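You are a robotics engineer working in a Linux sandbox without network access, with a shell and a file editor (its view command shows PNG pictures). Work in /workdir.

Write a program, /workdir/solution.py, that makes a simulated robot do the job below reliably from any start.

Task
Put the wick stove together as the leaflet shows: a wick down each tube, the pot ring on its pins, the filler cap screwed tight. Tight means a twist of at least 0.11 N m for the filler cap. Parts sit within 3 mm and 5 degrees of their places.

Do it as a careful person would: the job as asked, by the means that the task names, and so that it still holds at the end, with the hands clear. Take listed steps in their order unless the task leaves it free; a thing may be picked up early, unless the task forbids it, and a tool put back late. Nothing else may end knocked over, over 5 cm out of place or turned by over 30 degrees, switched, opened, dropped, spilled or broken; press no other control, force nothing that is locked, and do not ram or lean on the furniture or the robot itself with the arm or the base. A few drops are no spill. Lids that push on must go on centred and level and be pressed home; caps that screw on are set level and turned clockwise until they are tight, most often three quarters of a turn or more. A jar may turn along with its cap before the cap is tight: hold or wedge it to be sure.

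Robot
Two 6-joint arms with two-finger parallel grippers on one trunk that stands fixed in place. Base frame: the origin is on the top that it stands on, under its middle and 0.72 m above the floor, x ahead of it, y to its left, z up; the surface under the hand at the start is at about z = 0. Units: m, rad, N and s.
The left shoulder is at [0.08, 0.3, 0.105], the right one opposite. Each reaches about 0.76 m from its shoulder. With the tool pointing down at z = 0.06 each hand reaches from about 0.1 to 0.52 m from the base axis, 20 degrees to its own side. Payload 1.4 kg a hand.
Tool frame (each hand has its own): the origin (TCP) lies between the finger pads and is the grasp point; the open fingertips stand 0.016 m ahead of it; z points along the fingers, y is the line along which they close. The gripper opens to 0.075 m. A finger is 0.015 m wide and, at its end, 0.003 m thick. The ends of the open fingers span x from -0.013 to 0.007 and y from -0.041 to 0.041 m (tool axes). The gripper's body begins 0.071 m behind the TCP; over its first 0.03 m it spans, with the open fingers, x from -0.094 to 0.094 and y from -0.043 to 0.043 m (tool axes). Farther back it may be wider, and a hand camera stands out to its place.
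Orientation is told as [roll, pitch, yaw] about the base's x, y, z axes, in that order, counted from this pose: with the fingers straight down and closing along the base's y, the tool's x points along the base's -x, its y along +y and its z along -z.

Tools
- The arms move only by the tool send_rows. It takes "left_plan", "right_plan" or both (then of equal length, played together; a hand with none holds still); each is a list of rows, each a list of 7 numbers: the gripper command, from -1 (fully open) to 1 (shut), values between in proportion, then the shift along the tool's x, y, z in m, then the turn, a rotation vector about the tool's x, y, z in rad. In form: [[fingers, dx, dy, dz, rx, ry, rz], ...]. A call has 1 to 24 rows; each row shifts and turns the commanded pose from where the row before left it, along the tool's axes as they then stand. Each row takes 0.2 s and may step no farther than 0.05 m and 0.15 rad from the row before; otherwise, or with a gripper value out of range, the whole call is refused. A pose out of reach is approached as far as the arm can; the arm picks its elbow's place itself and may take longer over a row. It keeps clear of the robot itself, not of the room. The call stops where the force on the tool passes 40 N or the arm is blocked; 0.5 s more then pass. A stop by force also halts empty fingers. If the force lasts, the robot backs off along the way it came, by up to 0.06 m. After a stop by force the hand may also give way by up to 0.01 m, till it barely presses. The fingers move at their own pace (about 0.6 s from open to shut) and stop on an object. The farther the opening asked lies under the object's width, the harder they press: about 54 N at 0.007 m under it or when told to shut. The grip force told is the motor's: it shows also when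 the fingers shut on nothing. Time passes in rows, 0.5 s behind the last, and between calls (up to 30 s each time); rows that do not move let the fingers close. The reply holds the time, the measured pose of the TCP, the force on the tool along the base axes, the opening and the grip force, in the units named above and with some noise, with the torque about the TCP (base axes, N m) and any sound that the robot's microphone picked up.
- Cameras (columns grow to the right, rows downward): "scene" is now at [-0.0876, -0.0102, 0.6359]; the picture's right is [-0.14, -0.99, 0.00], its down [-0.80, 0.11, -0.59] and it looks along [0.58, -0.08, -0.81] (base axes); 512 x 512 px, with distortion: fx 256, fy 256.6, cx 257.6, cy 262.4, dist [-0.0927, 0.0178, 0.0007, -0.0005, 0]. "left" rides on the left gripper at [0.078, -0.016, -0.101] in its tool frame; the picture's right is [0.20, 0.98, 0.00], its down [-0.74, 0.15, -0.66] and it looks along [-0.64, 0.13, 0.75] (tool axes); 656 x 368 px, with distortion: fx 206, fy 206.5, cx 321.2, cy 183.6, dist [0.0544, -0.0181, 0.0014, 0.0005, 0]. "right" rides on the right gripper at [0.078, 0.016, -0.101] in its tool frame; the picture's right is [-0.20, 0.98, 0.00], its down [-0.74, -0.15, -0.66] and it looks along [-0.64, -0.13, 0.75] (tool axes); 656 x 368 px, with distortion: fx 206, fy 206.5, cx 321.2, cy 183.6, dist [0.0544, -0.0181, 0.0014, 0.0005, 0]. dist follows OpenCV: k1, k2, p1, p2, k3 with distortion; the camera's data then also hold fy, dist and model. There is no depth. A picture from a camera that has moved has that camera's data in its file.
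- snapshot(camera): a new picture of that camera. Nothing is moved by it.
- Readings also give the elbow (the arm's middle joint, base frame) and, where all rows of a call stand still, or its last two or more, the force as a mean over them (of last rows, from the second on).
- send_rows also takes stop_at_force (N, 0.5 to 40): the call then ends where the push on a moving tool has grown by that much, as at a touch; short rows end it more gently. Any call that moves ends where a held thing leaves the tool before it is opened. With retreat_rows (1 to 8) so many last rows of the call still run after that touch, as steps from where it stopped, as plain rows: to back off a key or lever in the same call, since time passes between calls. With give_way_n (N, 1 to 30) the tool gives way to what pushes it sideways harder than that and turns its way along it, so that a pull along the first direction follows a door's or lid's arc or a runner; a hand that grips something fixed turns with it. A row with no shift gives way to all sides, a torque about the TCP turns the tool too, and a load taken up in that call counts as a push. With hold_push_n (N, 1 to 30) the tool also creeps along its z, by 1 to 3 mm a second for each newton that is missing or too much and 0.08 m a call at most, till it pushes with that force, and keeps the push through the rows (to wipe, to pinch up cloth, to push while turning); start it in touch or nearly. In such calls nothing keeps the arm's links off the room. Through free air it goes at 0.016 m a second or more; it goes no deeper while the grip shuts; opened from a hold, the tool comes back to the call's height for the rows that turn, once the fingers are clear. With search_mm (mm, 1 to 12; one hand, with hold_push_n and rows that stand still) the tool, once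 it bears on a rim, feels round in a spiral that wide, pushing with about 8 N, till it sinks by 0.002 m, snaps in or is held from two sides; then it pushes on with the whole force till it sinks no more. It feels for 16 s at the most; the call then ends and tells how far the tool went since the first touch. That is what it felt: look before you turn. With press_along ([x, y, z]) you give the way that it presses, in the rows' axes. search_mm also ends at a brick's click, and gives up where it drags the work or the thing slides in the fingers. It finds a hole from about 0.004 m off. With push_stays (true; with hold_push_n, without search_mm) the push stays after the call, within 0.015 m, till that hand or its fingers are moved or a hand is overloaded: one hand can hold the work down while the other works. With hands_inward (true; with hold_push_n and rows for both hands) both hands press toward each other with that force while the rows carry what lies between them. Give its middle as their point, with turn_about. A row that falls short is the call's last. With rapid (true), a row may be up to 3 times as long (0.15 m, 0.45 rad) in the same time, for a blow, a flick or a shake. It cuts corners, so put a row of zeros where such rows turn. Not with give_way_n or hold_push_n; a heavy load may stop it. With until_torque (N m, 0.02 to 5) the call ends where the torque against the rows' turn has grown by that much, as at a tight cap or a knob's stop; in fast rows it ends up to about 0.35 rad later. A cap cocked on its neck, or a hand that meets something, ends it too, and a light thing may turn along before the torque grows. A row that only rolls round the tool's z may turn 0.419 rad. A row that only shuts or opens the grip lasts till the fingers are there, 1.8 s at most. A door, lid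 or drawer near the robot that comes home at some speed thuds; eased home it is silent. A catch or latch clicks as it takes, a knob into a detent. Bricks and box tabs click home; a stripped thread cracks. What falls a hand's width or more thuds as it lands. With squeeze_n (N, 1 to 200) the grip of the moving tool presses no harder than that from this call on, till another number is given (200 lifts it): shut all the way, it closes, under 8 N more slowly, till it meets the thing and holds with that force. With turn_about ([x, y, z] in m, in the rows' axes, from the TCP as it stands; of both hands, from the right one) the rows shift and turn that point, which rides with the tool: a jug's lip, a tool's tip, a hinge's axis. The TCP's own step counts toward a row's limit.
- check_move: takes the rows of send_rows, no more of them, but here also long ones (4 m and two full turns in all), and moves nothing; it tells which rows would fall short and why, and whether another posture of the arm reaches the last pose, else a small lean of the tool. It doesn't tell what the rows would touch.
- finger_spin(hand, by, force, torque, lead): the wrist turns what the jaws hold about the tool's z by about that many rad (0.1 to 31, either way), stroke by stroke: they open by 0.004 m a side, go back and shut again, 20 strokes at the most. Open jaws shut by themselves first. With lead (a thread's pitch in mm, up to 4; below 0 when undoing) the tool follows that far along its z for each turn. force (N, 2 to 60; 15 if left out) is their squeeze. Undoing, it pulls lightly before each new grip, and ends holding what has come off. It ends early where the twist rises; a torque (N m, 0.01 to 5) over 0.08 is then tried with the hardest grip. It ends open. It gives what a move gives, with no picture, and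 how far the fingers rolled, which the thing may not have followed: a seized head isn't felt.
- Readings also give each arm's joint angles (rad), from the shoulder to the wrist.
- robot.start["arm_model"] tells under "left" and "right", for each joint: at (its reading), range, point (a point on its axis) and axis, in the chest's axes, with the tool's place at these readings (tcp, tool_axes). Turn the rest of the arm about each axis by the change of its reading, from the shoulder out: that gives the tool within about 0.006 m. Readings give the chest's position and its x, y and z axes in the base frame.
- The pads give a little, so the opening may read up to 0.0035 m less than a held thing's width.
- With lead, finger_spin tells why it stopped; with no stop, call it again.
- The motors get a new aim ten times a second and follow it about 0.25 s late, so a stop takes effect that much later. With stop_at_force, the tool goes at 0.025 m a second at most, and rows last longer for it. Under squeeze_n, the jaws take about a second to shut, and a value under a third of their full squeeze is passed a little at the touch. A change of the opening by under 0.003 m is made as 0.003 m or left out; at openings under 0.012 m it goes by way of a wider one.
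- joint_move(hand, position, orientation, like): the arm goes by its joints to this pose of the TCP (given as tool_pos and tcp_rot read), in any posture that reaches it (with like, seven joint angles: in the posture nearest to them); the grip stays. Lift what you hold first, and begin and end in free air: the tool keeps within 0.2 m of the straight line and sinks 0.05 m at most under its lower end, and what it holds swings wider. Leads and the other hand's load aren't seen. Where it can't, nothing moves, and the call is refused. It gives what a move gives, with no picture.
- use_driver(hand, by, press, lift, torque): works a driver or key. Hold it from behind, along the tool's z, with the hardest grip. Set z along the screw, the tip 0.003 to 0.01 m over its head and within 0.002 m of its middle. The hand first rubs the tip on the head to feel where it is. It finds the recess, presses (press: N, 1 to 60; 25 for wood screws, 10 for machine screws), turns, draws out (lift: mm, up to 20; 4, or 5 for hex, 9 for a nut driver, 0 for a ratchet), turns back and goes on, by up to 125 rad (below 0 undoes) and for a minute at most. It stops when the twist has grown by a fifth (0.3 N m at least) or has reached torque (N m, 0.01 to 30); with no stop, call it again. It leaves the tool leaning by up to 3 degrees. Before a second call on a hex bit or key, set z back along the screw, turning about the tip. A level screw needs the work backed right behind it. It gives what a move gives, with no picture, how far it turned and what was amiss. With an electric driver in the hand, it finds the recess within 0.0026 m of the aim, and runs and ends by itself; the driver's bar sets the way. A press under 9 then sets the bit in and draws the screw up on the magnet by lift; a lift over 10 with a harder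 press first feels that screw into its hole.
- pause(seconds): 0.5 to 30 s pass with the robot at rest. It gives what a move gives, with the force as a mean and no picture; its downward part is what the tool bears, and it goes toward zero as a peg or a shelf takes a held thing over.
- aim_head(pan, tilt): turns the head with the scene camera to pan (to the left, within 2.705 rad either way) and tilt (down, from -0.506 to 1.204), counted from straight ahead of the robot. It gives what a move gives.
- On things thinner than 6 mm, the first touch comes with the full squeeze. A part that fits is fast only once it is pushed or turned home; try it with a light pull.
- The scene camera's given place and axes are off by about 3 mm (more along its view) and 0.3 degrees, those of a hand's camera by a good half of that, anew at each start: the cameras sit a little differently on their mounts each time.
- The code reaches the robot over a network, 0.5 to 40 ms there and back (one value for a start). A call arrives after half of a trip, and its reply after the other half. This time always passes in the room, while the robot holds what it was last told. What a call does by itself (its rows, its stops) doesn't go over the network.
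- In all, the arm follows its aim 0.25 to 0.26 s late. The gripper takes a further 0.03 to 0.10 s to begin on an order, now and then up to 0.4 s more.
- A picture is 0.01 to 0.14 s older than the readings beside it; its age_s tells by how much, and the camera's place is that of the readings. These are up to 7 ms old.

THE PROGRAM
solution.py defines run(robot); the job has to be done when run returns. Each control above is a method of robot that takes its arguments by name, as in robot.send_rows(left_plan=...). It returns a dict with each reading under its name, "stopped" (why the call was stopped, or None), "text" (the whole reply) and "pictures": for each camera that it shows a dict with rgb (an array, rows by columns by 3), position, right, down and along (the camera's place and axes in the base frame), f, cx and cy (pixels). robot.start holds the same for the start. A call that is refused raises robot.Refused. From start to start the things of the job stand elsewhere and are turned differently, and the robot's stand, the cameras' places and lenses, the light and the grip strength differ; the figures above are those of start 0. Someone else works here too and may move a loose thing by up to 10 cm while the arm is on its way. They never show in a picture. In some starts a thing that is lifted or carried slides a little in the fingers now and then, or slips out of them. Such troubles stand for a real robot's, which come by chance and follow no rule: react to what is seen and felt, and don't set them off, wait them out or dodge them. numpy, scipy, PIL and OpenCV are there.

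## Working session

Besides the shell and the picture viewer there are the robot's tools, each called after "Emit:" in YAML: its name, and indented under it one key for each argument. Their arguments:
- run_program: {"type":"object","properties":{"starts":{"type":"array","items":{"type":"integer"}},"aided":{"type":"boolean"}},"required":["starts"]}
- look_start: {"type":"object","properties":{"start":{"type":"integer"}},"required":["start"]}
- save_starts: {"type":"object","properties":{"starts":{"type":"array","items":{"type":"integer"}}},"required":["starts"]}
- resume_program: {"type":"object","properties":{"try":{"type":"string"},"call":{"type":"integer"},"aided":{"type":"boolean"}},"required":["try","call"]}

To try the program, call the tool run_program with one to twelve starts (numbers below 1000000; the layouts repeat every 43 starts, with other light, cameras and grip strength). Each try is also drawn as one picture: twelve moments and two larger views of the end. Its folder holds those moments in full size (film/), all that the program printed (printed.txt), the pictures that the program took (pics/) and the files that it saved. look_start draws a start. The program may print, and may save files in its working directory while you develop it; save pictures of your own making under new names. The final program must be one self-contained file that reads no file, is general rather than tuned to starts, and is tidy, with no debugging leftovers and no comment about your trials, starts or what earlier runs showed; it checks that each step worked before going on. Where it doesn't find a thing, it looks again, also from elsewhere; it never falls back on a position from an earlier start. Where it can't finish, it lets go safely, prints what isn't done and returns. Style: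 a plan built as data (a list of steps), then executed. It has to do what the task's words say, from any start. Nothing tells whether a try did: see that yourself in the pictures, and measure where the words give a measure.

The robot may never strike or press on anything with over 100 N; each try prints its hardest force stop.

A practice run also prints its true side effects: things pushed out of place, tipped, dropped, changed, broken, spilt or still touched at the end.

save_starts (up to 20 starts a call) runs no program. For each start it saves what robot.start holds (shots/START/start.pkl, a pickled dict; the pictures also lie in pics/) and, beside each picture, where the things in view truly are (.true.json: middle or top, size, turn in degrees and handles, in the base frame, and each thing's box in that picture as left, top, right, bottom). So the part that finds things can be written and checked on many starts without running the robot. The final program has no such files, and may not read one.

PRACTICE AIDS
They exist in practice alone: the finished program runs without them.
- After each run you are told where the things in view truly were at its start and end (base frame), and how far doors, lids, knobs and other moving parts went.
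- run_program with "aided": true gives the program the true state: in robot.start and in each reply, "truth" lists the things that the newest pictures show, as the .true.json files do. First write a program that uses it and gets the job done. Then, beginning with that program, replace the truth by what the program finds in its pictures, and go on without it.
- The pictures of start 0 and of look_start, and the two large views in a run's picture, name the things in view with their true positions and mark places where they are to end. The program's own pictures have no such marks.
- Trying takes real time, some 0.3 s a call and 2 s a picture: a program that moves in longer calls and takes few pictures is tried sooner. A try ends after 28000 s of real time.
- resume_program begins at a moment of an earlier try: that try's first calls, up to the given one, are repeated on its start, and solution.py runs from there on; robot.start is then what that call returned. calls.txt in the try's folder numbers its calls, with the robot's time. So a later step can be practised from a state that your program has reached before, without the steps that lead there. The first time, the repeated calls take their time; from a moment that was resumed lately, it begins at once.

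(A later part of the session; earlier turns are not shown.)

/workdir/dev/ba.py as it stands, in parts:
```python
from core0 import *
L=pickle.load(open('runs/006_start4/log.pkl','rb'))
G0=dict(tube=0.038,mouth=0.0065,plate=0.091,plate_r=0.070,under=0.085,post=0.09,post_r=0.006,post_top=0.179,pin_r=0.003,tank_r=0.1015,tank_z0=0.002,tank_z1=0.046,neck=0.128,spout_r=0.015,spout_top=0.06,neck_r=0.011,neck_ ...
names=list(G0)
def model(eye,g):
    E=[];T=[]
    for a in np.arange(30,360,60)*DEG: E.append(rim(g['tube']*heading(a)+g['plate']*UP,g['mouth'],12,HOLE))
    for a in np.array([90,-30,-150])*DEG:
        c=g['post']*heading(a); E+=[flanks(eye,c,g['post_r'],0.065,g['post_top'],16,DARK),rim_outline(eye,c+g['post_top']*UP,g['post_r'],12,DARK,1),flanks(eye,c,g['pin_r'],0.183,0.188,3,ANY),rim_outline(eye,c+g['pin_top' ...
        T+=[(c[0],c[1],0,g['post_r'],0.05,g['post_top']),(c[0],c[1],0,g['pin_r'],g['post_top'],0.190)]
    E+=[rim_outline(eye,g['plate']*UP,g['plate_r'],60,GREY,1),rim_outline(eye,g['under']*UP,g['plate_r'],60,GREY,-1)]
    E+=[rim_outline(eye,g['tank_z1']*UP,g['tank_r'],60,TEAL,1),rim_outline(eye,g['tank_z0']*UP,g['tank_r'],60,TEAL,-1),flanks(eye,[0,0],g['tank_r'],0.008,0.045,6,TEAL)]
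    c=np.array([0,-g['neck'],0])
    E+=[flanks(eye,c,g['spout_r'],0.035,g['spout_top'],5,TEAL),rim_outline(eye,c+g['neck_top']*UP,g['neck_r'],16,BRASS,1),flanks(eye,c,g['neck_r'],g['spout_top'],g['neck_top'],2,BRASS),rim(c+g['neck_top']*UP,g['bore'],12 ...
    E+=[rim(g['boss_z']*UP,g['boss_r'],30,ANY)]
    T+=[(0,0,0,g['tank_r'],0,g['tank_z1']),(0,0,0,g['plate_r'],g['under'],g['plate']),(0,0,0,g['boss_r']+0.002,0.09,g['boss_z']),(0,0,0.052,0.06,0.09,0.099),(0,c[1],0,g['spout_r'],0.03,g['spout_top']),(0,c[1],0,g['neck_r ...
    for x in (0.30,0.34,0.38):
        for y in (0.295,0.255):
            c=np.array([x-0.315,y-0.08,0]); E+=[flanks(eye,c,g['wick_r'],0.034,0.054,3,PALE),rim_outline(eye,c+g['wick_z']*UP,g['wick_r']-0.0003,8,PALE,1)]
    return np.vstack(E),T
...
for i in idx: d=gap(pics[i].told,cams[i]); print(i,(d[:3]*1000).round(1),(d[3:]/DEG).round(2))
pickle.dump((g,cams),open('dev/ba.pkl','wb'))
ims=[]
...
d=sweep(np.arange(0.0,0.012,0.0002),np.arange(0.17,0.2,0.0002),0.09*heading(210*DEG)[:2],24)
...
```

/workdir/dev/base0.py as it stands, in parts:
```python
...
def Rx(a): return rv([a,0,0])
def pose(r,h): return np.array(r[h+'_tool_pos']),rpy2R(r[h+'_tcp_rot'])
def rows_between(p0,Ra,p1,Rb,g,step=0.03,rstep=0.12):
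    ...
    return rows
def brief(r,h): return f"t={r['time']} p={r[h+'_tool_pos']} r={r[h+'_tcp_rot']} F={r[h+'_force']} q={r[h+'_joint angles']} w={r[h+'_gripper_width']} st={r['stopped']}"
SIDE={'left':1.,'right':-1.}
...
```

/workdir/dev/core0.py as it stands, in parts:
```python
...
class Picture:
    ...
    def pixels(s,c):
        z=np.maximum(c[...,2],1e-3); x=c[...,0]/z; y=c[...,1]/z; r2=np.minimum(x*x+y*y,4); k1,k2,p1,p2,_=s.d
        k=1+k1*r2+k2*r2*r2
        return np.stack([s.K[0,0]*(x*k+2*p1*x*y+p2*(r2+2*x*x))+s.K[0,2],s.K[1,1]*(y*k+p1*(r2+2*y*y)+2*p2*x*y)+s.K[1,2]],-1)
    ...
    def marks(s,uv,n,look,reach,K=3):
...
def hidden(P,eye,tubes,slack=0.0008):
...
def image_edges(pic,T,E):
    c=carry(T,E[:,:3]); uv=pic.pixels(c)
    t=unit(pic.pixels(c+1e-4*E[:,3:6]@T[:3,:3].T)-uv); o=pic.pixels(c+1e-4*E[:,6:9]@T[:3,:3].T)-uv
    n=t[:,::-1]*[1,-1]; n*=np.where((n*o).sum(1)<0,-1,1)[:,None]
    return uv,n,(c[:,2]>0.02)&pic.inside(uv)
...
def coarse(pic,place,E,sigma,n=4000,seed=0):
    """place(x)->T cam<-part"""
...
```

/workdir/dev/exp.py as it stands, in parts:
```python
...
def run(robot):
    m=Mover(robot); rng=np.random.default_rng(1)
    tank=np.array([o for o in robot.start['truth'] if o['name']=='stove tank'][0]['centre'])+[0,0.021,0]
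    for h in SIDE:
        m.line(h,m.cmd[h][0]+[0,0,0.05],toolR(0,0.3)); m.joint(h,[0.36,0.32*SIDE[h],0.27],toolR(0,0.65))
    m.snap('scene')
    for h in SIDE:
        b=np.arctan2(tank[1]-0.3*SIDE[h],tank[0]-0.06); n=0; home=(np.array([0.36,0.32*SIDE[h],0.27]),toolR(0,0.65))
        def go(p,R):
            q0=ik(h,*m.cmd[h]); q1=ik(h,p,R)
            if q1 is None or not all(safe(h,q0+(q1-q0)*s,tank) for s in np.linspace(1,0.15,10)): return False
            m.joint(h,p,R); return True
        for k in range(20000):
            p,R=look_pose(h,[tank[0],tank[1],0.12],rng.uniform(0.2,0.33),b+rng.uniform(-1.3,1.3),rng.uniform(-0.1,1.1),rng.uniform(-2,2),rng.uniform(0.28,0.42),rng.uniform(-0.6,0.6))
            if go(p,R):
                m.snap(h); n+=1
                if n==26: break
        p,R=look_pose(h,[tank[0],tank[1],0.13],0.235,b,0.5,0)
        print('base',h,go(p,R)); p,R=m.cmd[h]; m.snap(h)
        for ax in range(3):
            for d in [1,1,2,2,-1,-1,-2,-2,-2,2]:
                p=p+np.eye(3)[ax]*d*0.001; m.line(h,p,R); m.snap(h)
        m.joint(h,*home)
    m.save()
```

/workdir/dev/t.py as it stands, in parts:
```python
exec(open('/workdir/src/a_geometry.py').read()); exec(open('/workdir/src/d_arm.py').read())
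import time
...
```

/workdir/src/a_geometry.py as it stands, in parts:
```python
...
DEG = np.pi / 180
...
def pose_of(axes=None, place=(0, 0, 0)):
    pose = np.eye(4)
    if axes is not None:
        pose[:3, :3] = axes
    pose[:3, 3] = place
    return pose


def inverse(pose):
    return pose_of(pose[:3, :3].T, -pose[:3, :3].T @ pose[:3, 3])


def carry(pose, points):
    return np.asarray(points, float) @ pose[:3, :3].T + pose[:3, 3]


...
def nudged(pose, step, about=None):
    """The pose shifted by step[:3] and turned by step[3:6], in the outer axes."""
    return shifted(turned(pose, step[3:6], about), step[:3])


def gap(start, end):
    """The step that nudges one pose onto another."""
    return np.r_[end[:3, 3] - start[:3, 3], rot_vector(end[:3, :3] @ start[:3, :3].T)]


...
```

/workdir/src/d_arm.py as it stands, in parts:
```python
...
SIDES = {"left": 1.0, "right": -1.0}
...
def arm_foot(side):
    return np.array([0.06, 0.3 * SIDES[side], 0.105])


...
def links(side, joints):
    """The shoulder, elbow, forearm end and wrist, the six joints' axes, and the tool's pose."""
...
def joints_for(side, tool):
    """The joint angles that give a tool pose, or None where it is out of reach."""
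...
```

```bash
cd /workdir; cat > dev/cal1.py <<'EOF'
from core0 import *
exec(open('/workdir/src/d_arm.py').read())
src=open('dev/ba.py').read()
exec(src[src.index('def model'):src.index('STOVE=')])
g,_=pickle.load(open('dev/ba.pkl','rb'))
def fingers(cam):
    im=np.zeros((368,656),np.uint8); P=np.array([[258,132],[120,245],[120,368],[490,368],[490,290],[378,150],[358,160],[355,270],[240,280],[268,140]])
    if cam=='right': P=P*[-1,1]+[643,0]
    cv2.fillPoly(im,[P.astype(np.int32)],1); return cv2.dilate(im,np.ones((9,9),np.uint8))
FM={h:fingers(h) for h in SIDES}
for run in sys.argv[1:]:
    L=pickle.load(open(run+'/log.pkl','rb'))
    tank=np.array([o for o in L[0]['truth'] if o['name']=='stove tank'][0]['centre'])
    STOVE=pose_of(None,[tank[0],tank[1]+0.021,0.015]); out=[]; last={}
    for i,l in enumerate(L):
        h=l['cam']
        if h=='scene': continue
        pic=Picture(l['pic'])
        def visible(cam):
            T=inverse(cam)@STOVE; eye=inverse(T)[:3,3]; E,tubes=model(eye,g); uv,n,ok=image_edges(pic,T,E)
            ok&=(E[:,10]>0)&~hidden(E[:,:3],eye,tubes); q=np.clip(np.rint(uv).astype(int),0,[655,367]); ok&=FM[h][q[:,1],q[:,0]]==0
            return E[ok],uv[ok],n[ok]
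        best=None
        starts=[(pic.told,1.3,0),(pic.told,1.3,1)]+([(pic.told@last[h],0.6,0),(pic.told@last[h],0.1,0)] if h in last else [])
        for cam0,s,seed in starts:
            E,uv,n=visible(cam0)
            if len(E)<30: continue
            x=coarse(pic,lambda x:inverse(nudged(cam0,x))@STOVE,E,s*np.array([.008]*3+[.04]*3),3000,seed); cam=nudged(cam0,x)
            for reach,sig in [(8,3),(6,2),(5,1.5),(4,1),(3,0.7),(3,0.6),(3,0.5),(3,0.5)]:
                E,uv,n=visible(cam)
                if len(E)<10: break
                pos,st=pic.marks(uv,n,E[:,9].astype(int),reach)
                w=st*np.exp(-pos**2/2/(1.5*sig)**2); j=w.argmax(1); r=pos[np.arange(len(j)),j]; w=w.max(1)
                J=np.stack([((pic.pixels(carry(inverse(nudged(cam,np.eye(6)[a]*1e-5))@STOVE,E[:,:3]))-uv)*n).sum(1)/1e-5 for a in range(6)],1)
                A=J.T@(J*w[:,None])/0.25+np.diag(1/np.array([.02]*3+[.1]*3)**2); cam=nudged(cam,np.linalg.solve(A,J.T@(w*r)/0.25))
            if best is None or w.sum()>best[0]: best=(w.sum(),w.mean(),cam,A)
        if best is None: continue
        sc,q,cam,A=best; d=gap(pic.told,cam)
        if q>0.4: last[h]=inverse(pic.told)@cam
        out.append(dict(i=i,h=h,told=pic.told,cam=cam,A=A,q=q,sc=sc,r=l['r'],cmd=l['cmd'][h]))
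        if i%57<28: print(i,h,f'{sc:.0f} {q:.2f}',(d[:3]*1000).round(1),(d[3:]/DEG).round(2),np.delete(l['r'][h+'_joint angles'],2))
    pickle.dump(out,open(run+'/cams.pkl','wb'))
EOF
time python3 dev/cal1.py runs/009_start3 ; python3 dev/cal1.py runs/009_start5 runs/009_start7 >/dev/null
```

```text
1 left 237 0.76 [1.3 5.1 4.1] [ 3.4  -2.38 -2.84] [ 0.922 -0.506  1.824  0.995  1.843 -0.386]
2 left 258 0.75 [0.9 3.1 5. ] [ 3.22 -1.36 -3.66] [ 1.07  -0.028  1.244  1.443  1.991 -0.178]
3 left 229 0.67 [ 0.2 -6.4 11.3] [ 1.96 -3.55 -3.  ] [ 0.63  -0.906  2.297  0.887  1.281 -2.009]
4 left 261 0.74 [1.8 5.7 1.2] [ 1.92 -1.9  -4.03] [ 0.656  0.056  1.21   1.415  1.51  -0.248]
5 left 240 0.74 [  2.4 -10.8   6.1] [ 2.36 -1.87 -3.96] [ 1.087  0.328  0.888  1.421  1.772 -1.562]
6 left 252 0.74 [ 5.4 -6.4  6.5] [ 1.74 -2.99 -3.44] [ 0.705  0.387  0.653  1.466  1.278 -1.494]
7 left 214 0.71 [ 7.9 -2.6  3. ] [ 1.07 -2.66 -3.72] [ 0.496  0.344  0.902  1.461  1.131 -1.283]
8 left 203 0.67 [ 6.3  0.3 -1.5] [ 0.22 -4.18 -2.55] [ 0.532 -0.499  1.761  1.435  0.778 -0.75 ]
9 left 328 0.78 [-7.6  5.2 -8.6] [ 1.2  -3.9  -3.18] [ 0.56  -0.122  1.389  1.267  1.016  0.73 ]
10 left 241 0.71 [-0.1  6.9  1.6] [ 2.22 -1.46 -4.13] [ 0.37  -0.145  1.361  1.426  1.478 -0.271]
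11 left 134 0.59 [4.  5.9 1.1] [ 2.41 -3.11 -2.84] [ 0.021 -0.333  1.888  0.977  0.89  -0.796]
12 left 190 0.63 [-1.4  7.  -4.2] [ 2.22 -3.   -3.35] [ 0.002 -0.428  2.073  0.988  0.935 -0.169]
13 left 177 0.64 [4.5 4.6 2.3] [ 2.21 -3.2  -2.57] [ 0.316 -0.384  1.819  0.927  1.065 -0.833]
14 left 333 0.72 [-12.    0.1  -7.3] [ 2.53 -2.5  -3.66] [0.792 0.239 0.876 1.372 1.499 1.428]
15 left 281 0.73 [-6.9  3.3 -9.9] [ 2.34 -3.8  -2.79] [ 0.848 -0.133  1.435  0.97   1.335  0.979]
16 left 234 0.75 [0.5 2.5 5.3] [ 3.36 -2.01 -3.31] [ 1.176 -0.19   1.44   1.311  2.077 -0.34 ]
17 left 255 0.74 [-0.1 -8.2  9. ] [ 1.65 -3.58 -3.19] [ 0.887 -0.323  1.735  0.908  1.356 -1.857]
18 left 220 0.72 [2.3 2.  4.9] [ 2.88 -1.16 -3.78] [ 0.895  0.295  0.929  1.388  1.887 -0.499]
19 left 333 0.72 [-13.3   1.2  -9.8] [ 2.51 -3.39 -3.53] [0.829 0.23  0.689 1.456 1.44  1.262]
20 left 201 0.68 [ 3.   5.8 -0.4] [ 1.49 -2.41 -3.97] [ 0.201  0.063  1.353  1.391  1.122 -0.557]
21 left 167 0.60 [ 7.4 -3.2  3.2] [ 0.67 -3.07 -3.79] [ 0.904 -0.555  1.864  1.374  1.283 -0.969]
22 left 261 0.74 [-2.   7.2 -1.7] [ 1.98 -2.16 -4.17] [ 0.508 -0.258  1.573  1.326  1.417  0.084]
23 left 292 0.72 [-8.1  3.1 -9.5] [ 2.21 -3.61 -3.18] [0.855 0.136 0.974 1.272 1.353 0.991]
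24 left 233 0.66 [ 0.9  5.8 -4.6] [ 2.13 -3.64 -2.85] [ 0.593 -0.613  1.988  0.969  1.196  0.054]
25 left 245 0.74 [ 3.6  4.2 -0. ] [ 1.51 -2.72 -3.81] [ 0.792 -0.194  1.457  1.377  1.433 -0.36 ]
26 left 240 0.67 [ 1.   4.3 -6.9] [ 1.21 -4.22 -2.45] [ 0.297 -0.496  1.883  1.121  0.723 -0.054]
27 left 242 0.67 [ 1.   4.3 -6.8] [ 1.23 -4.21 -2.45] [ 0.297 -0.496  1.883  1.119  0.723 -0.054]
57 left 241 0.67 [ 1.1  4.3 -7. ] [ 1.16 -4.22 -2.3 ] [ 0.291 -0.501  1.897  1.112  0.712 -0.054]
58 right 197 0.62 [-2.4 10.   8.4] [ 2.58  2.75 -5.42] [ 0.098 -0.735  2.117  1.136  1.073  0.07 ]
59 right 231 0.70 [-18.1  -0.8  -0.9] [ 1.47  4.07 -4.92] [ 0.185 -0.134  1.356  1.258  0.92  -1.424]
60 right 298 0.79 [7.3 8.  5.2] [ 0.48  2.22 -6.09] [0.524 0.007 1.374 1.285 1.197 1.216]
61 right 239 0.73 [-16.9  -0.3  -8.4] [ 3.43  3.08 -4.35] [ 0.707 -0.504  1.67   0.977  1.506 -1.321]
62 right 214 0.71 [-18.2  -0.6  -7.2] [ 2.72  2.25 -5.37] [ 0.876 -0.169  1.52   1.014  1.637 -1.143]
63 right 290 0.70 [-10.1   8.7   8.5] [-0.77  3.74 -4.74] [ 0.531 -0.152  1.386  1.372  0.845  0.087]
64 right 196 0.65 [-18.1  -3.   -6.6] [ 2.16  2.63 -5.59] [ 0.787 -0.093  1.395  1.086  1.492 -1.3  ]
65 right 243 0.73 [-12.3  13.1  -6.7] [ 4.23 -1.16 -5.15] [ 0.93  -0.173  1.417  1.337  2.107 -0.195]
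66 right 229 0.76 [-17.2   8.8  -5.5] [ 3.04  0.11 -6.03] [ 0.941  0.037  1.14   1.431  1.869 -0.506]
67 right 267 0.70 [-8.6 12.4  5.8] [ 0.8   2.41 -5.69] [ 0.665 -0.232  1.407  1.372  1.246  0.267]
68 right 246 0.67 [-14.9   8.3   5. ] [-0.04  3.17 -5.37] [ 0.74  -0.602  1.738  1.321  1.073 -0.059]
69 right 172 0.70 [-8.9  7.6  6.9] [ 3.85  3.91 -3.46] [-0.246 -0.794  2.37   0.841  0.66  -0.45 ]
70 right 170 0.63 [-9.9  7.8  9.4] [ 1.59  3.85 -5.11] [-0.134 -0.199  1.838  1.157  0.84  -0.677]
71 right 157 0.63 [-15.1   0.7   6.5] [-0.17  4.93 -4.17] [-0.026  0.283  1.356  1.398  0.672 -1.286]
72 right 171 0.62 [-9.9  7.4 10.2] [-0.69  3.5  -5.58] [ 0.051  0.33   1.248  1.485  0.929 -0.724]
73 right 175 0.65 [-11.   10.    5.1] [ 2.91  3.06 -4.9 ] [-0.021 -0.408  1.803  1.11   1.    -0.614]
74 right 296 0.72 [4.  1.6 9.2] [ 2.97  3.45 -4.41] [ 0.461 -0.414  1.623  0.981  1.136  1.389]
75 right 237 0.72 [-16.3   6.5   0.8] [ 2.1   2.75 -5.57] [ 0.326 -0.082  1.314  1.297  1.204 -0.845]
76 right 200 0.64 [-14.3  -9.2  -6.5] [ 0.55  2.96 -5.73] [ 0.782  0.028  1.115  1.321  1.293 -1.833]
77 right 251 0.75 [-12.7  12.5   1.3] [ 2.09  1.31 -6.03] [ 0.52  -0.141  1.37   1.36   1.457 -0.339]
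78 right 224 0.66 [-17.3  -8.7  -3.5] [ 0.97  1.19 -6.47] [ 0.878 -0.087  1.403  1.335  1.525 -1.585]
79 right 251 0.75 [-19.8   5.8  -2.8] [ 1.94  0.88 -6.17] [ 0.782 -0.052  1.274  1.401  1.604 -0.796]
80 right 286 0.73 [-12.   12.6   3.2] [ 0.91  1.76 -6.17] [ 0.873 -0.229  1.477  1.311  1.428  0.152]
81 right 222 0.74 [-18.2   0.9 -12.6] [ 4.57  1.09 -4.49] [ 1.222 -0.321  1.602  1.028  2.15  -1.077]
82 right 243 0.71 [8.  1.8 8.3] [ 2.41  2.37 -5.32] [ 0.557 -0.002  1.133  1.262  1.351  1.672]
83 right 280 0.70 [ 3.8  2.6 11.3] [ 2.18  4.59 -3.74] [ 0.175 -0.475  1.887  0.908  0.75   0.998]
84 right 276 0.69 [ 3.8  2.5 11.3] [ 2.19  4.58 -3.73] [ 0.175 -0.475  1.887  0.908  0.75   0.998]
114 right 272 0.68 [ 3.8  2.3 11.3] [ 2.19  4.56 -3.85] [ 0.162 -0.473  1.888  0.909  0.737  0.986]
real	1m33.463s
user	1m27.316s
sys	0m5.464s
```

```bash
cd /workdir; cat > dev/cal2.py <<'EOF'
from core0 import *
exec(open('/workdir/src/d_arm.py').read())
def basis(h,q,at):
    (sh,el,en,wr),ax,T=links(h,q); piv=np.array([arm_foot(h),sh,el,en,wr,wr])
    J=np.vstack([np.cross(ax,at-piv).T,ax.T])
    ms=[(1.4,(sh+el)/2,1),(1.0,(el+en)/2,2),(0.45,(en+wr)/2,3),(0.4,wr,4),(0.8,carry(T,[-0.035,0,-0.095]),5)]
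    tau=np.array([sum(ax[i]@np.cross(c-piv[i],[0,0,-9.81*m]) for m,c,k in ms if k>=i) for i in range(6)])
    return J,tau,T
import glob
for run in sorted(glob.glob('runs/009_*')):
    O=pickle.load(open(run+'/cams.pkl','rb'))
    for h in SIDES:
        D=[o for o in O if o['h']==h][:26]; print(run,h,min(o['q'] for o in D))
        for mode in ['off','off+mount','off+mount+flex','all+sign','all+dir']:
            X=[];Y=[];qp=None
            for o in D:
                q=np.delete(o['r'][h+'_joint angles'],2); J,tau,T=basis(h,q,o['told'][:3,3]); R=T[:3,:3]
                F=[J*0.03]
                if mode!='off': F+=[np.block([[R*0.002,0*R],[0*R,R*0.004]]), np.eye(6)[:,:3]*0.0005]
                if mode not in('off','off+mount'): F+=[J*tau*np.array([0,.005,.005,.02,.02,.02])]
                if mode=='all+sign': F+=[J*np.tanh(tau/0.03)*0.01]
                if mode=='all+dir': F+=[J*(np.sign(q-qp) if qp is not None else 0)*0.01]
                qp=q; X.append(np.hstack(F)); Y.append(gap(o['told'],o['cam']))
            X=np.array(X);Y=np.array(Y); w=1/np.array([.0005]*3+[.002]*3)
            A=(X*w[:,None]).reshape(-1,X.shape[2]); x=np.linalg.solve(A.T@A+np.eye(A.shape[1]),A.T@(Y*w).ravel()); r=Y-X@x
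            print('  ',mode.ljust(15),(r[:,:3].std(0)*1000).round(2),(r[:,3:].std(0)/DEG).round(2),'off',(x[:6]*0.03/DEG).round(1),'mount',(x[6:9]*2).round(1),(x[9:12]*0.004/DEG).round(2),'flex',(x[15:21]*np.array([0,.005,.005,.02,.02,.02])*1000).round(1) if len(x)>15 else '',(x[21:]*0.01/DEG).round(2))
print(tau)
EOF
python3 dev/cal2.py
```

```text
runs/009_start3 left 0.5865630514573112
   off             [1.98 1.6  1.39] [0.34 0.27 0.19] off [ 1.2 -0.4  0.2  0.1  1.2 -4.1] mount [] [] flex  []
   off+mount       [0.83 0.45 0.93] [0.2  0.16 0.17] off [ 0.4  0.5 -0.6  0.2  0.7 -4.7] mount [ 2.3  0.4 -2.4] [-0.17 -0.13  0.06] flex  []
   off+mount+flex  [0.8  0.47 0.89] [0.2  0.12 0.15] off [ 0.4  0.2 -0.3  0.1  0.7 -4.6] mount [ 2.4  0.5 -2.2] [-0.14 -0.12  0.05] flex [ 0.   0.7 -0.3  2.3  0.1 52.9] []
   all+sign        [0.8  0.48 0.88] [0.2  0.11 0.14] off [ 0.4  0.1 -0.3  0.1  0.7 -4.6] mount [ 2.4  0.5 -2.1] [-0.14 -0.14  0.05] flex [ 0.   0.6 -0.1  2.4 -0.3  5.2] [ 0.    0.09 -0.04  0.01  0.    0.18]
   all+dir         [0.75 0.49 0.87] [0.19 0.12 0.13] off [ 0.5  0.2 -0.4  0.   0.8 -4.6] mount [ 2.5  0.5 -2.4] [-0.17 -0.13  0.05] flex [ 0.   0.6  0.2  2.2 -2.5 52.8] [-0.08 -0.   -0.01  0.03 -0.08 -0.01]
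runs/009_start3 right 0.620923636282107
   off             [2.01 2.87 1.61] [0.51 0.23 0.17] off [ 0.8 -0.6  0.2 -0.2  1.6  7.2] mount [] [] flex  []
   off+mount       [1.16 0.79 1.29] [0.39 0.2  0.17] off [ 0.3  0.  -0.1 -0.5  1.4  6.6] mount [-3.1  0.9 -2.1] [-0.18 -0.11  0.07] flex  []
   off+mount+flex  [1.16 0.84 1.36] [0.31 0.2  0.2 ] off [ 0.3  0.1  0.8 -0.6  1.6  6.6] mount [-3.1  0.9 -2.6] [-0.18 -0.17  0.06] flex [  0.   -0.2  -2.3  -0.8 -18.4 -10.5] []
   all+sign        [1.13 0.86 1.36] [0.31 0.2  0.2 ] off [ 0.3  0.1  0.9 -0.5  1.6  6.6] mount [-3.1  0.9 -2.7] [-0.18 -0.16  0.06] flex [  0.   -0.1  -2.9  -0.3 -22.8  -4.5] [ 0.   -0.09  0.1  -0.14  0.07 -0.02]
   all+dir         [1.12 0.8  1.31] [0.3  0.2  0.18] off [ 0.4  0.1  1.1 -0.7  1.7  6.7] mount [-3.1  0.9 -2.7] [-0.19 -0.19  0.06] flex [  0.   -0.2  -3.2  -0.3 -20.5 -23. ] [-0.09  0.03  0.1   0.05 -0.07 -0.03]
runs/009_start5 left 0.5602754529384005
   off             [2.71 3.   1.86] [0.48 0.49 0.19] off [-3.2  1.2 -0.4  3.1 -3.8 -0.8] mount [] [] flex  []
   off+mount       [0.94 1.16 0.99] [0.17 0.13 0.16] off [-1.4  0.3  0.1  3.4 -3.   0.7] mount [-0.2  1.1 -0.5] [-0.26 -0.31 -0.04] flex  []
   off+mount+flex  [0.91 1.03 0.99] [0.13 0.12 0.14] off [-1.4  0.2  0.5  3.1 -2.9  0.7] mount [-0.1  1.1 -0.2] [-0.24 -0.29 -0.04] flex [ 0.   0.3 -0.9  7.3 -0.6 50.8] []
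   all+sign        [0.9  1.01 0.95] [0.13 0.11 0.14] off [-1.4  0.   0.4  2.8 -2.9  0.7] mount [ 0.   1.1 -0.1] [-0.23 -0.32 -0.04] flex [ 0.   0.1 -0.7  7.9 -2.7  8.2] [0.   0.17 0.04 0.31 0.03 0.17]
   all+dir         [0.81 0.97 0.98] [0.13 0.14 0.11] off [-1.4  0.2  0.2  3.  -2.9  0.7] mount [ 0.   1.  -0.5] [-0.24 -0.29 -0.04] flex [ 0.   0.3  0.1  7.8  0.3 47. ] [-0.1  -0.03 -0.03  0.07 -0.02 -0.03]
runs/009_start5 right 0.5933168325385074
   off             [1.85 4.07 2.43] [0.71 0.63 0.33] off [ 2.1 -1.4  0.7 -2.8  1.2 -2.2] mount [] [] flex  []
   off+mount       [0.85 0.95 0.98] [0.17 0.19 0.17] off [ 0.  -0.3 -0.  -2.6  0.2 -3.9] mount [-3.8 -0.5 -0.5] [-0.07 -0.29 -0.1 ] flex  []
   off+mount+flex  [0.83 1.04 0.99] [0.18 0.15 0.16] off [ 0.  -0.7  1.6 -3.   0.2 -3.9] mount [-3.8 -0.5 -0.6] [-0.07 -0.28 -0.1 ] flex [ 0.   0.7 -3.8  3.3  0.5 11.1] []
   all+sign        [0.86 1.04 0.97] [0.18 0.14 0.16] off [ 0.1 -0.7  1.3 -2.6  0.2 -3.9] mount [-3.8 -0.5 -0.6] [-0.07 -0.27 -0.1 ] flex [ 0.   0.6 -3.4  3.3 -4.3 18.5] [ 0.    0.09  0.14 -0.3   0.07 -0.03]
   all+dir         [0.8  0.97 0.97] [0.18 0.14 0.12] off [ 0.1 -0.6  1.8 -3.   0.2 -3.9] mount [-4.  -0.6 -0.6] [-0.06 -0.32 -0.1 ] flex [ 0.   0.6 -4.5  3.8  1.5  0.3] [-0.11  0.03  0.07  0.05  0.01 -0.01]
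runs/009_start7 left 0.5984174043908488
   off             [2.61 4.5  3.38] [0.79 0.74 0.22] off [ 3.6 -2.4  1.8 -3.8  4.5 -0.9] mount [] [] flex  []
   off+mount       [0.88 1.07 1.02] [0.38 0.28 0.21] off [ 1.3 -0.7  0.2 -3.7  3.3 -2.7] mount [-2.   1.9 -1.1] [ 0.05 -0.31 -0.  ] flex  []
   off+mount+flex  [0.83 1.24 0.98] [0.33 0.23 0.2 ] off [ 1.4 -1.1 -0.1 -3.8  3.4 -2.7] mount [-2.1  2.  -1.3] [ 0.03 -0.29 -0.  ] flex [  0.    1.4   2.   -2.6 -14.9  38.8] []
   all+sign        [0.84 1.17 0.95] [0.33 0.21 0.19] off [ 1.4 -1.2  0.4 -3.5  3.4 -2.7] mount [-2.1  2.  -1.3] [ 0.03 -0.29 -0.  ] flex [  0.    0.9   0.6  -2.4 -21.6  -7.3] [ 0.    0.25  0.04 -0.38  0.1   0.16]
   all+dir         [0.82 1.2  1.02] [0.32 0.21 0.2 ] off [ 1.4 -1.1 -0.6 -3.8  3.4 -2.7] mount [-2.1  2.1 -1.6] [ 0.02 -0.28 -0.  ] flex [  0.    1.5   3.9  -3.6 -16.9  29.5] [-0.04 -0.05 -0.09  0.02 -0.06 -0.07]
runs/009_start7 right 0.6101061659534759
   off             [1.32 1.53 1.36] [0.24 0.19 0.17] off [-0.1  1.2 -1.3  2.9  2.2 -0.4] mount [] [] flex  []
   off+mount       [0.91 0.85 0.85] [0.16 0.15 0.14] off [ 0.4  0.5 -0.1  2.4  2.5 -0.1] mount [ 1.2  0.7 -0.9] [ 0.08 -0.16 -0.01] flex  []
   off+mount+flex  [0.87 0.83 0.81] [0.15 0.14 0.14] off [ 0.4  0.5 -0.2  1.9  2.4 -0.1] mount [ 1.3  0.6 -0.6] [ 0.09 -0.1  -0.01] flex [ 0.   0.   0.   9.4  4.9 -7.9] []
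   all+sign        [0.86 0.83 0.82] [0.15 0.15 0.14] off [ 0.4  0.5 -0.2  1.8  2.4 -0.1] mount [ 1.3  0.6 -0.6] [ 0.09 -0.11 -0.01] flex [ 0.  -0.   0.1  9.1  9.9  9.6] [ 0.    0.06 -0.02  0.2  -0.06 -0.06]
   all+dir         [0.78 0.73 0.81] [0.14 0.16 0.1 ] off [ 0.3  0.6 -0.6  1.9  2.4 -0.1] mount [ 1.3  0.7 -0.9] [ 0.09 -0.1  -0.02] flex [ 0.   0.2  0.9  9.6  4.2 -7.7] [-0.12 -0.03 -0.02  0.03 -0.05  0.03]
[ 0.      4.3689  5.9392  1.2754  0.1405 -0.0599]
```

```bash
cd /workdir; cat > dev/cal3.py <<'EOF'
from core0 import *
exec(open('/workdir/src/d_arm.py').read())
src=open('dev/cal2.py').read(); exec(src[src.index('def basis'):src.index('import glob')])
import glob
for run in sorted(glob.glob('runs/009_*')):
    O=pickle.load(open(run+'/cams.pkl','rb'))
    for h in SIDES:
        D=[o for o in O if o['h']==h][:26]
        for mode in ['off+mount','flex','dir']:
            X=[];Y=[];qp=None;C=[];M=[]
            for o in D:
                q=np.delete(o['r'][h+'_joint angles'],2); J,tau,T=basis(h,q,o['told'][:3,3]); R=T[:3,:3]
                F=[J*np.array([.015,.01,.01,.05,.05,.06]),np.block([[R*0.002,0*R],[0*R,R*0.003]]), np.eye(6)[:,:3]*0.0005]
                if mode!='off+mount': F+=[J*tau*np.array([0,.003,.003,.01,.01,.01])]
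                if mode=='dir': F+=[J*(np.sign(q-qp) if qp is not None else 0)*0.003]
                qp=q; X.append(np.hstack(F)); Y.append(gap(o['told'],o['cam'])); C.append(4*np.linalg.inv(o['A'])+J@J.T*0.001**2)
                d=T[:3,3]+0.04*T[:3,2]-o['told'][:3,3]; M.append(np.c_[np.eye(3),np.cross(np.eye(3),d).T])
            X=np.array(X);Y=np.array(Y); W=np.linalg.inv(C)
            x=np.linalg.solve(np.einsum('nai,nab,nbj->ij',X,W,X)+np.eye(X.shape[2]),np.einsum('nai,nab,nb->i',X,W,Y)); r=Y-X@x
            chi=np.einsum('na,nab,nb->n',r,W,r)
            print(run[-6:],h,mode.ljust(10),'chi',chi.mean().round(1),'tip',(np.einsum('nij,nj->ni',M,r).std(0)*1000).round(2),(r[:,3:].std(0)/DEG).round(2),'flex',(x[15:21]*np.array([0,.003,.003,.01,.01,.01])*1000).round(1) if len(x)>15 else '',(x[21:]*0.003/DEG).round(2))
for run in ['runs/009_start3','runs/009_start5']:
  O=pickle.load(open(run+'/cams.pkl','rb'))
  for h in ['left']:
    D=[o for o in O if o['h']==h][26:]; o0=D[0]
    tip=lambda o:carry(o['cam']@inverse(o0['told']),o0['r'][h+'_tool_pos'])
    for o in D:
        qc=joints_for(h,pose_of(o['cmd'][1],o['cmd'][0])); q=np.delete(o['r'][h+'_joint angles'],2)
        print(((o['cmd'][0]-o0['cmd'][0])*1000).round(1),'read',((np.array(o['r'][h+'_tool_pos'])-o0['r'][h+'_tool_pos'])*1000).round(1),'true',((tip(o)-tip(o0))*1000).round(1),'q-qc',((q-qc)*1000).round(0),o['r'][h+'_force'])
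EOF
python3 dev/cal3.py
```

```text
start3 left off+mount  chi 11.9 tip [0.84 0.54 1.  ] [0.19 0.17 0.14] flex  []
start3 left flex       chi 10.8 tip [0.81 0.52 0.92] [0.17 0.15 0.14] flex [ 0.   0.6 -1.6  3.6  0.6 18.2] []
start3 left dir        chi 10.4 tip [0.8  0.48 0.94] [0.17 0.15 0.12] flex [ 0.   0.5 -1.2  3.7 -0.4 17.5] [-0.06 -0.   -0.02  0.02 -0.04 -0.01]
start3 right off+mount  chi 30.6 tip [1.1  0.85 1.38] [0.34 0.21 0.15] flex  []
start3 right flex       chi 23.9 tip [1.09 0.9  1.35] [0.28 0.26 0.17] flex [  0.   -0.7  -4.5  -0.3 -21.1 -17.9] []
start3 right dir        chi 21.8 tip [1.05 0.82 1.31] [0.29 0.26 0.14] flex [  0.   -0.8  -4.9   0.  -21.9 -24.1] [-0.08  0.03  0.07  0.04 -0.06 -0.04]
start5 left off+mount  chi 16.7 tip [1.19 1.16 0.84] [0.17 0.13 0.16] flex  []
start5 left flex       chi 15.0 tip [0.99 1.13 0.83] [0.18 0.16 0.15] flex [ 0.  -0.1 -2.8 11.7  4.6 16.3] []
start5 left dir        chi 13.4 tip [0.95 0.99 0.85] [0.18 0.18 0.11] flex [ 0.  -0.1 -2.1 12.8  5.7 13.8] [-0.11 -0.05 -0.03  0.05  0.01 -0.03]
start5 right off+mount  chi 16.4 tip [0.79 1.02 1.17] [0.18 0.21 0.15] flex  []
start5 right flex       chi 16.1 tip [0.74 1.1  1.17] [0.17 0.19 0.15] flex [ 0.   0.4 -2.7  1.6 -3.5  6.8] []
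start5 right dir        chi 14.5 tip [0.71 0.97 1.17] [0.19 0.19 0.11] flex [ 0.   0.4 -3.2  1.3 -1.2  2.3] [-0.09  0.02  0.06  0.03  0.03 -0.03]
start7 left off+mount  chi 27.7 tip [0.52 0.91 1.21] [0.36 0.28 0.18] flex  []
start7 left flex       chi 24.9 tip [0.6  0.97 1.2 ] [0.32 0.24 0.19] flex [  0.    0.8   0.9  -5.8 -12.6  25.4] []
start7 left dir        chi 23.5 tip [0.55 0.92 1.25] [0.31 0.24 0.18] flex [  0.    1.    2.2  -5.6 -13.7  20.4] [-0.04 -0.08 -0.11  0.01 -0.03 -0.09]
start7 right off+mount  chi 12.4 tip [0.87 0.9  0.84] [0.16 0.15 0.14] flex  []
start7 right flex       chi 11.4 tip [0.77 0.9  0.72] [0.16 0.16 0.14] flex [ 0.  -0.4 -1.4 10.7  5.9 -4. ] []
start7 right dir        chi 9.3 tip [0.6  0.69 0.69] [0.16 0.18 0.09] flex [ 0.  -0.7 -1.6 11.4  4.6 -4.3] [-0.13  0.03  0.02  0.02 -0.07  0.03]
[0. 0. 0.] read [0. 0. 0.] true [0. 0. 0.] q-qc [  7.  11. -16.  12.  10.  -1.] [0.1, -0.6, -0.7]
[1. 0. 0.] read [0.8 0.8 0.2] true [ 0.4  0.9 -0.2] q-qc [ -0.   8. -12.  13.   4.  -1.] [-0.1, 0.4, 0.4]
[2. 0. 0.] read [1.2 0.3 0.4] true [1.2 0.4 0.3] q-qc [  3.   4. -10.   9.   5.   1.] [0.1, 0.5, 0.3]
[4. 0. 0.] read [ 3.3  1.1 -0.5] true [ 3.1  0.8 -0.7] q-qc [-0.  3. -6.  9.  3.  0.] [-0.1, -1.0, 0.0]
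[6. 0. 0.] read [ 5.4  0.7 -1.5] true [ 5.4  0.4 -1.5] q-qc [ 1.  7. -6. 10.  5.  4.] [0.0, -0.8, -1.7]
[5. 0. 0.] read [ 5.3  0.6 -1.4] true [ 5.4  0.4 -1.4] q-qc [ 1. 11. -8.  8.  4.  0.] [-0.8, 0.8, -1.6]
[4. 0. 0.] read [ 4.7  0.1 -0.5] true [ 5.   0.2 -0.6] q-qc [ 1.  9. -8.  6.  3.  2.] [0.3, 0.8, 0.8]
[2. 0. 0.] read [ 3.6  0.3 -0.1] true [ 3.7  0.7 -0.2] q-qc [ -3.  10. -10.   6.   1.  -2.] [0.6, 1.1, 0.7]
[0. 0. 0.] read [1.7 0.7 0.6] true [2.3 1.1 0.3] q-qc [ -4.  10. -12.   5.  -3.  -5.] [0.7, 0.4, 0.2]
[-2.  0.  0.] read [-0.4  0.5  0.3] true [0.4 0.8 0. ] q-qc [ -4.  11. -11.   5.  -5.  -5.] [0.6, 1.3, 0.9]
[0. 0. 0.] read [0.  0.7 0.3] true [0.3 0.8 0. ] q-qc [-2.  4. -7.  5. -3. -1.] [0.0, -1.0, -0.4]
[0. 1. 0.] read [0.4 1.4 0. ] true [ 0.3  1.1 -0. ] q-qc [-0.  4. -6.  2.  1.  1.] [-0.7, -0.8, -0.2]
[0. 2. 0.] read [0.4 1.4 0. ] true [ 0.3  1.1 -0. ] q-qc [ 5.  3. -5. -4.  4.  8.] [-0.2, -0.6, -0.5]
[0. 4. 0.] read [ 0.8  3.9 -1.2] true [ 0.7  3.9 -1.2] q-qc [ 4.  6. -2. -2.  4.  3.] [0.1, -1.0, -0.8]
[0. 6. 0.] read [ 1.4  5.9 -1.5] true [ 1.1  5.9 -1.4] q-qc [ 3.  7. -3. -3.  4.  4.] [-0.1, -0.7, 0.0]
[0. 5. 0.] read [ 0.9  5.5 -1. ] true [ 1.   5.6 -1.1] q-qc [-1.  7. -5.  3.  0.  0.] [-0.9, -0.2, -0.7]
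[0. 4. 0.] read [-0.3  4.5 -0.7] true [ 0.5  5.1 -1. ] q-qc [-2.  8. -6.  9. -3. -2.] [0.5, -0.5, -0.6]
[0. 2. 0.] read [-0.7  2.6 -0.3] true [-0.1  3.  -0.5] q-qc [-3.  9. -9. 12. -6. -6.] [-0.3, 0.9, 1.1]
[ 0. -0.  0.] read [0.2 0.7 0.4] true [0.5 1.2 0. ] q-qc [ -6.  10. -11.  12.  -8.  -6.] [1.1, 0.5, 0.9]
[ 0. -2.  0.] read [ 0.  -1.4  0. ] true [ 0.2 -0.6 -0.3] q-qc [-5.  9. -8. 12. -8. -6.] [1.0, 0.6, 1.3]
[ 0. -0.  0.] read [ 0.2  0.  -0.6] true [ 0.1 -0.2 -0.4] q-qc [ 1.  8. -7.  5. -1.  1.] [-0.2, -0.7, 0.0]
[ 0. -0.  1.] read [-0.4  0.1  0.1] true [-0.3 -0.2  0.1] q-qc [ 1.  7. -4.  5. -1.  1.] [0.6, -0.4, -0.2]
[ 0. -0.  2.] read [-0.4  0.5  1. ] true [-0.4  0.4  0.6] q-qc [-0.  5. -4.  5. -1. -1.] [-0.6, -0.9, -1.5]
[ 0. -0.  4.] read [-0.1  0.2  3.3] true [-0.1  0.4  3.1] q-qc [-0.  4. -3.  0. -1. -1.] [-0.9, -1.0, -1.3]
[ 0. -0.  6.] read [0.3 0.2 5.4] true [0.6 0.2 5.2] q-qc [ 1.  4. -3. -2. -1. -1.] [-0.2, -0.3, -1.1]
[ 0. -0.  5.] read [0.3 0.2 5.3] true [0.7 0.3 5. ] q-qc [ 1.  5. -8.  2. -1. -1.] [0.0, -0.4, 0.6]
[ 0. -0.  4.] read [0.3 0.2 5.2] true [0.6 0.3 5. ] q-qc [  1.   7. -13.   5.  -1.  -1.] [-0.6, -0.4, -0.1]
[ 0. -0.  2.] read [0.4 0.  2.6] true [0.4 0.2 2.3] q-qc [  1.  10. -13.  10.  -1.  -1.] [0.4, -0.1, 0.6]
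[ 0. -0.  0.] read [0.1 0.1 0.1] true [0.3 0.1 0.1] q-qc [  1.  10. -12.  10.  -1.  -1.] [-0.1, 1.2, 0.3]
[ 0. -0. -2.] read [-0.3  0.3 -1.9] true [-0.1  0.3 -1.9] q-qc [  1.   9. -12.  12.  -1.  -1.] [0.5, 0.4, 1.0]
[ 0. -0.  0.] read [-0.3  0.3 -1.8] true [ 0.1  0.5 -1.8] q-qc [ 1.  6. -2.  5. -1. -1.] [-0.2, 0.7, -0.5]
[0. 0. 0.] read [0. 0. 0.] true [0. 0. 0.] q-qc [ 3.  8. -9. 10.  1. -1.] [-0.3, 0.1, 1.5]
[1. 0. 0.] read [ 1.1 -0.3  0. ] true [ 0.8 -0.4 -0.1] q-qc [ 5.  5. -5.  2.  2.  3.] [0.0, -0.4, 1.0]
[2. 0. 0.] read [ 1.1 -0.3  0. ] true [ 0.8 -0.3 -0.2] q-qc [ 6.  1. -3.  2.  3.  5.] [0.5, -0.4, 0.9]
[4. 0. 0.] read [ 3.1 -0.5 -0.6] true [ 2.8 -0.6 -0.8] q-qc [ 7.  3. -1.  2.  3.  7.] [-0.6, -0.8, -0.7]
[6. 0. 0.] read [ 6.3 -0.1 -0.3] true [ 6.  -0.1 -0.4] q-qc [ 1.  5. -4.  5.  0.  0.] [-0.9, 0.2, -1.2]
[5. 0. 0.] read [ 6.3 -0.1 -0.3] true [ 6.  -0.  -0.5] q-qc [-1.  9. -6.  4. -1. -2.] [-0.4, 0.0, -0.8]
[4. 0. 0.] read [ 6.1 -0.1 -0.1] true [ 6.  -0.1 -0.5] q-qc [-0. 12. -8.  4. -2. -2.] [0.2, -0.8, 0.0]
[2. 0. 0.] read [3.6 0.3 0.2] true [4.  0.5 0. ] q-qc [-3. 10. -7.  4. -2. -4.] [0.4, 0.5, 0.5]
[0. 0. 0.] read [2.1 0.6 1. ] true [2.6 0.9 0.7] q-qc [-4. 10. -9.  3. -4. -8.] [0.9, 0.0, 1.2]
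[-2.  0.  0.] read [0.4 0.6 0.6] true [1.  1.3 0.1] q-qc [-6.  9. -8.  3. -6. -9.] [0.7, 1.2, -0.4]
[0. 0. 0.] read [0.7 0.8 0.3] true [1.  1.2 0. ] q-qc [-4.  3. -4.  3. -4. -6.] [-0.1, -1.1, -1.5]
[0. 1. 0.] read [0.7 0.7 0.3] true [1.  1.3 0.1] q-qc [ 2.  3. -3. -3. -0.  1.] [0.1, -0.1, -0.7]
[0. 2. 0.] read [ 0.7  1.7 -0.3] true [ 0.5  1.3 -0.3] q-qc [ 2.  3. -2. -2.  1.  2.] [0.3, -1.1, -0.7]
[0. 4. 0.] read [ 0.6  3.5 -0.3] true [ 0.3  3.2 -0.2] q-qc [ 4.  4. -2. -2.  3.  3.] [-0.2, -0.4, -0.1]
[0. 6. 0.] read [ 0.7  5.5 -0.4] true [0.4 4.9 0.1] q-qc [ 5.  5. -3. -3.  3.  6.] [-1.4, -0.1, -0.9]
[0. 5. 0.] read [ 0.7  5.5 -0.3] true [0.6 4.8 0.2] q-qc [-1.  5. -5.  3. -1. -2.] [-1.0, -0.6, -0.8]
[0. 4. 0.] read [0.2 4.3 0. ] true [0.8 4.4 0.4] q-qc [ 0.  6. -6.  7. -4. -2.] [0.5, 0.3, -0.4]
[0. 2. 0.] read [-0.1  2.1  0.5] true [0.4 2.7 0.5] q-qc [-1.  7. -7.  8. -6. -3.] [0.0, 0.5, -0.3]
[ 0. -0.  0.] read [0.  0.1 0.8] true [0.8 0.9 1.1] q-qc [-2.  8. -9.  8. -6. -5.] [0.7, 0.8, 0.0]
[ 0. -2.  0.] read [ 0.1 -1.5  1.3] true [ 0.8 -0.8  0.9] q-qc [ -4.   9. -12.  12.  -6.  -5.] [-0.2, 1.0, 0.1]
[ 0. -0.  0.] read [ 0.8 -0.7  0.6] true [ 0.7 -0.7  0.4] q-qc [ 5.  8. -7.  0. -1.  4.] [0.4, -0.4, 0.9]
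[ 0. -0.  1.] read [-0.5 -0.4  0.2] true [-0.  -0.4  0.1] q-qc [ 3.  7. -2.  4. -1.  2.] [0.1, -0.4, 0.1]
[ 0. -0.  2.] read [-0.5 -0.4  0.2] true [-0.1 -0.4  0.1] q-qc [ 3.  5.  3.  0. -1.  2.] [0.2, -0.5, 0.8]
[ 0. -0.  4.] read [ 0.1 -0.2  3.2] true [ 0.1 -0.2  3. ] q-qc [ 3.  2.  2. -4. -1.  2.] [-0.8, -0.1, -1.2]
[ 0. -0.  6.] read [ 0.1 -0.3  5.7] true [ 0.4 -0.2  5.7] q-qc [ 3.  1.  0. -4. -1.  2.] [-0.2, -0.3, -0.7]
[ 0. -0.  5.] read [ 0.1 -0.3  5.6] true [ 0.4 -0.1  5.5] q-qc [ 3.  2. -5. -0. -1.  2.] [0.1, 0.6, -0.2]
[ 0. -0.  4.] read [ 0.1 -0.3  5.6] true [ 0.4 -0.2  5.6] q-qc [  3.   4. -10.   3.  -1.   2.] [0.5, 0.4, 0.3]
[ 0. -0.  2.] read [-0.1 -0.1  3. ] true [-0.  -0.2  2.8] q-qc [ 3.  7. -9.  7. -1.  2.] [0.0, 0.6, 1.2]
[ 0. -0.  0.] read [-0.3  0.4 -0.1] true [0.  0.3 0.2] q-qc [-0.  6. -7. 10. -3. -3.] [1.1, 0.2, 1.1]
[ 0. -0. -2.] read [-0.6  0.5 -2.1] true [-0.2  0.4 -2. ] q-qc [-0.  6. -7. 10. -3. -3.] [-0.3, -0.2, 0.3]
[ 0. -0.  0.] read [-0.1  0.4 -1.4] true [-0.1  0.6 -1.2] q-qc [-2.  3. -0.  5. -3. -3.] [-1.5, -0.3, -0.1]
```

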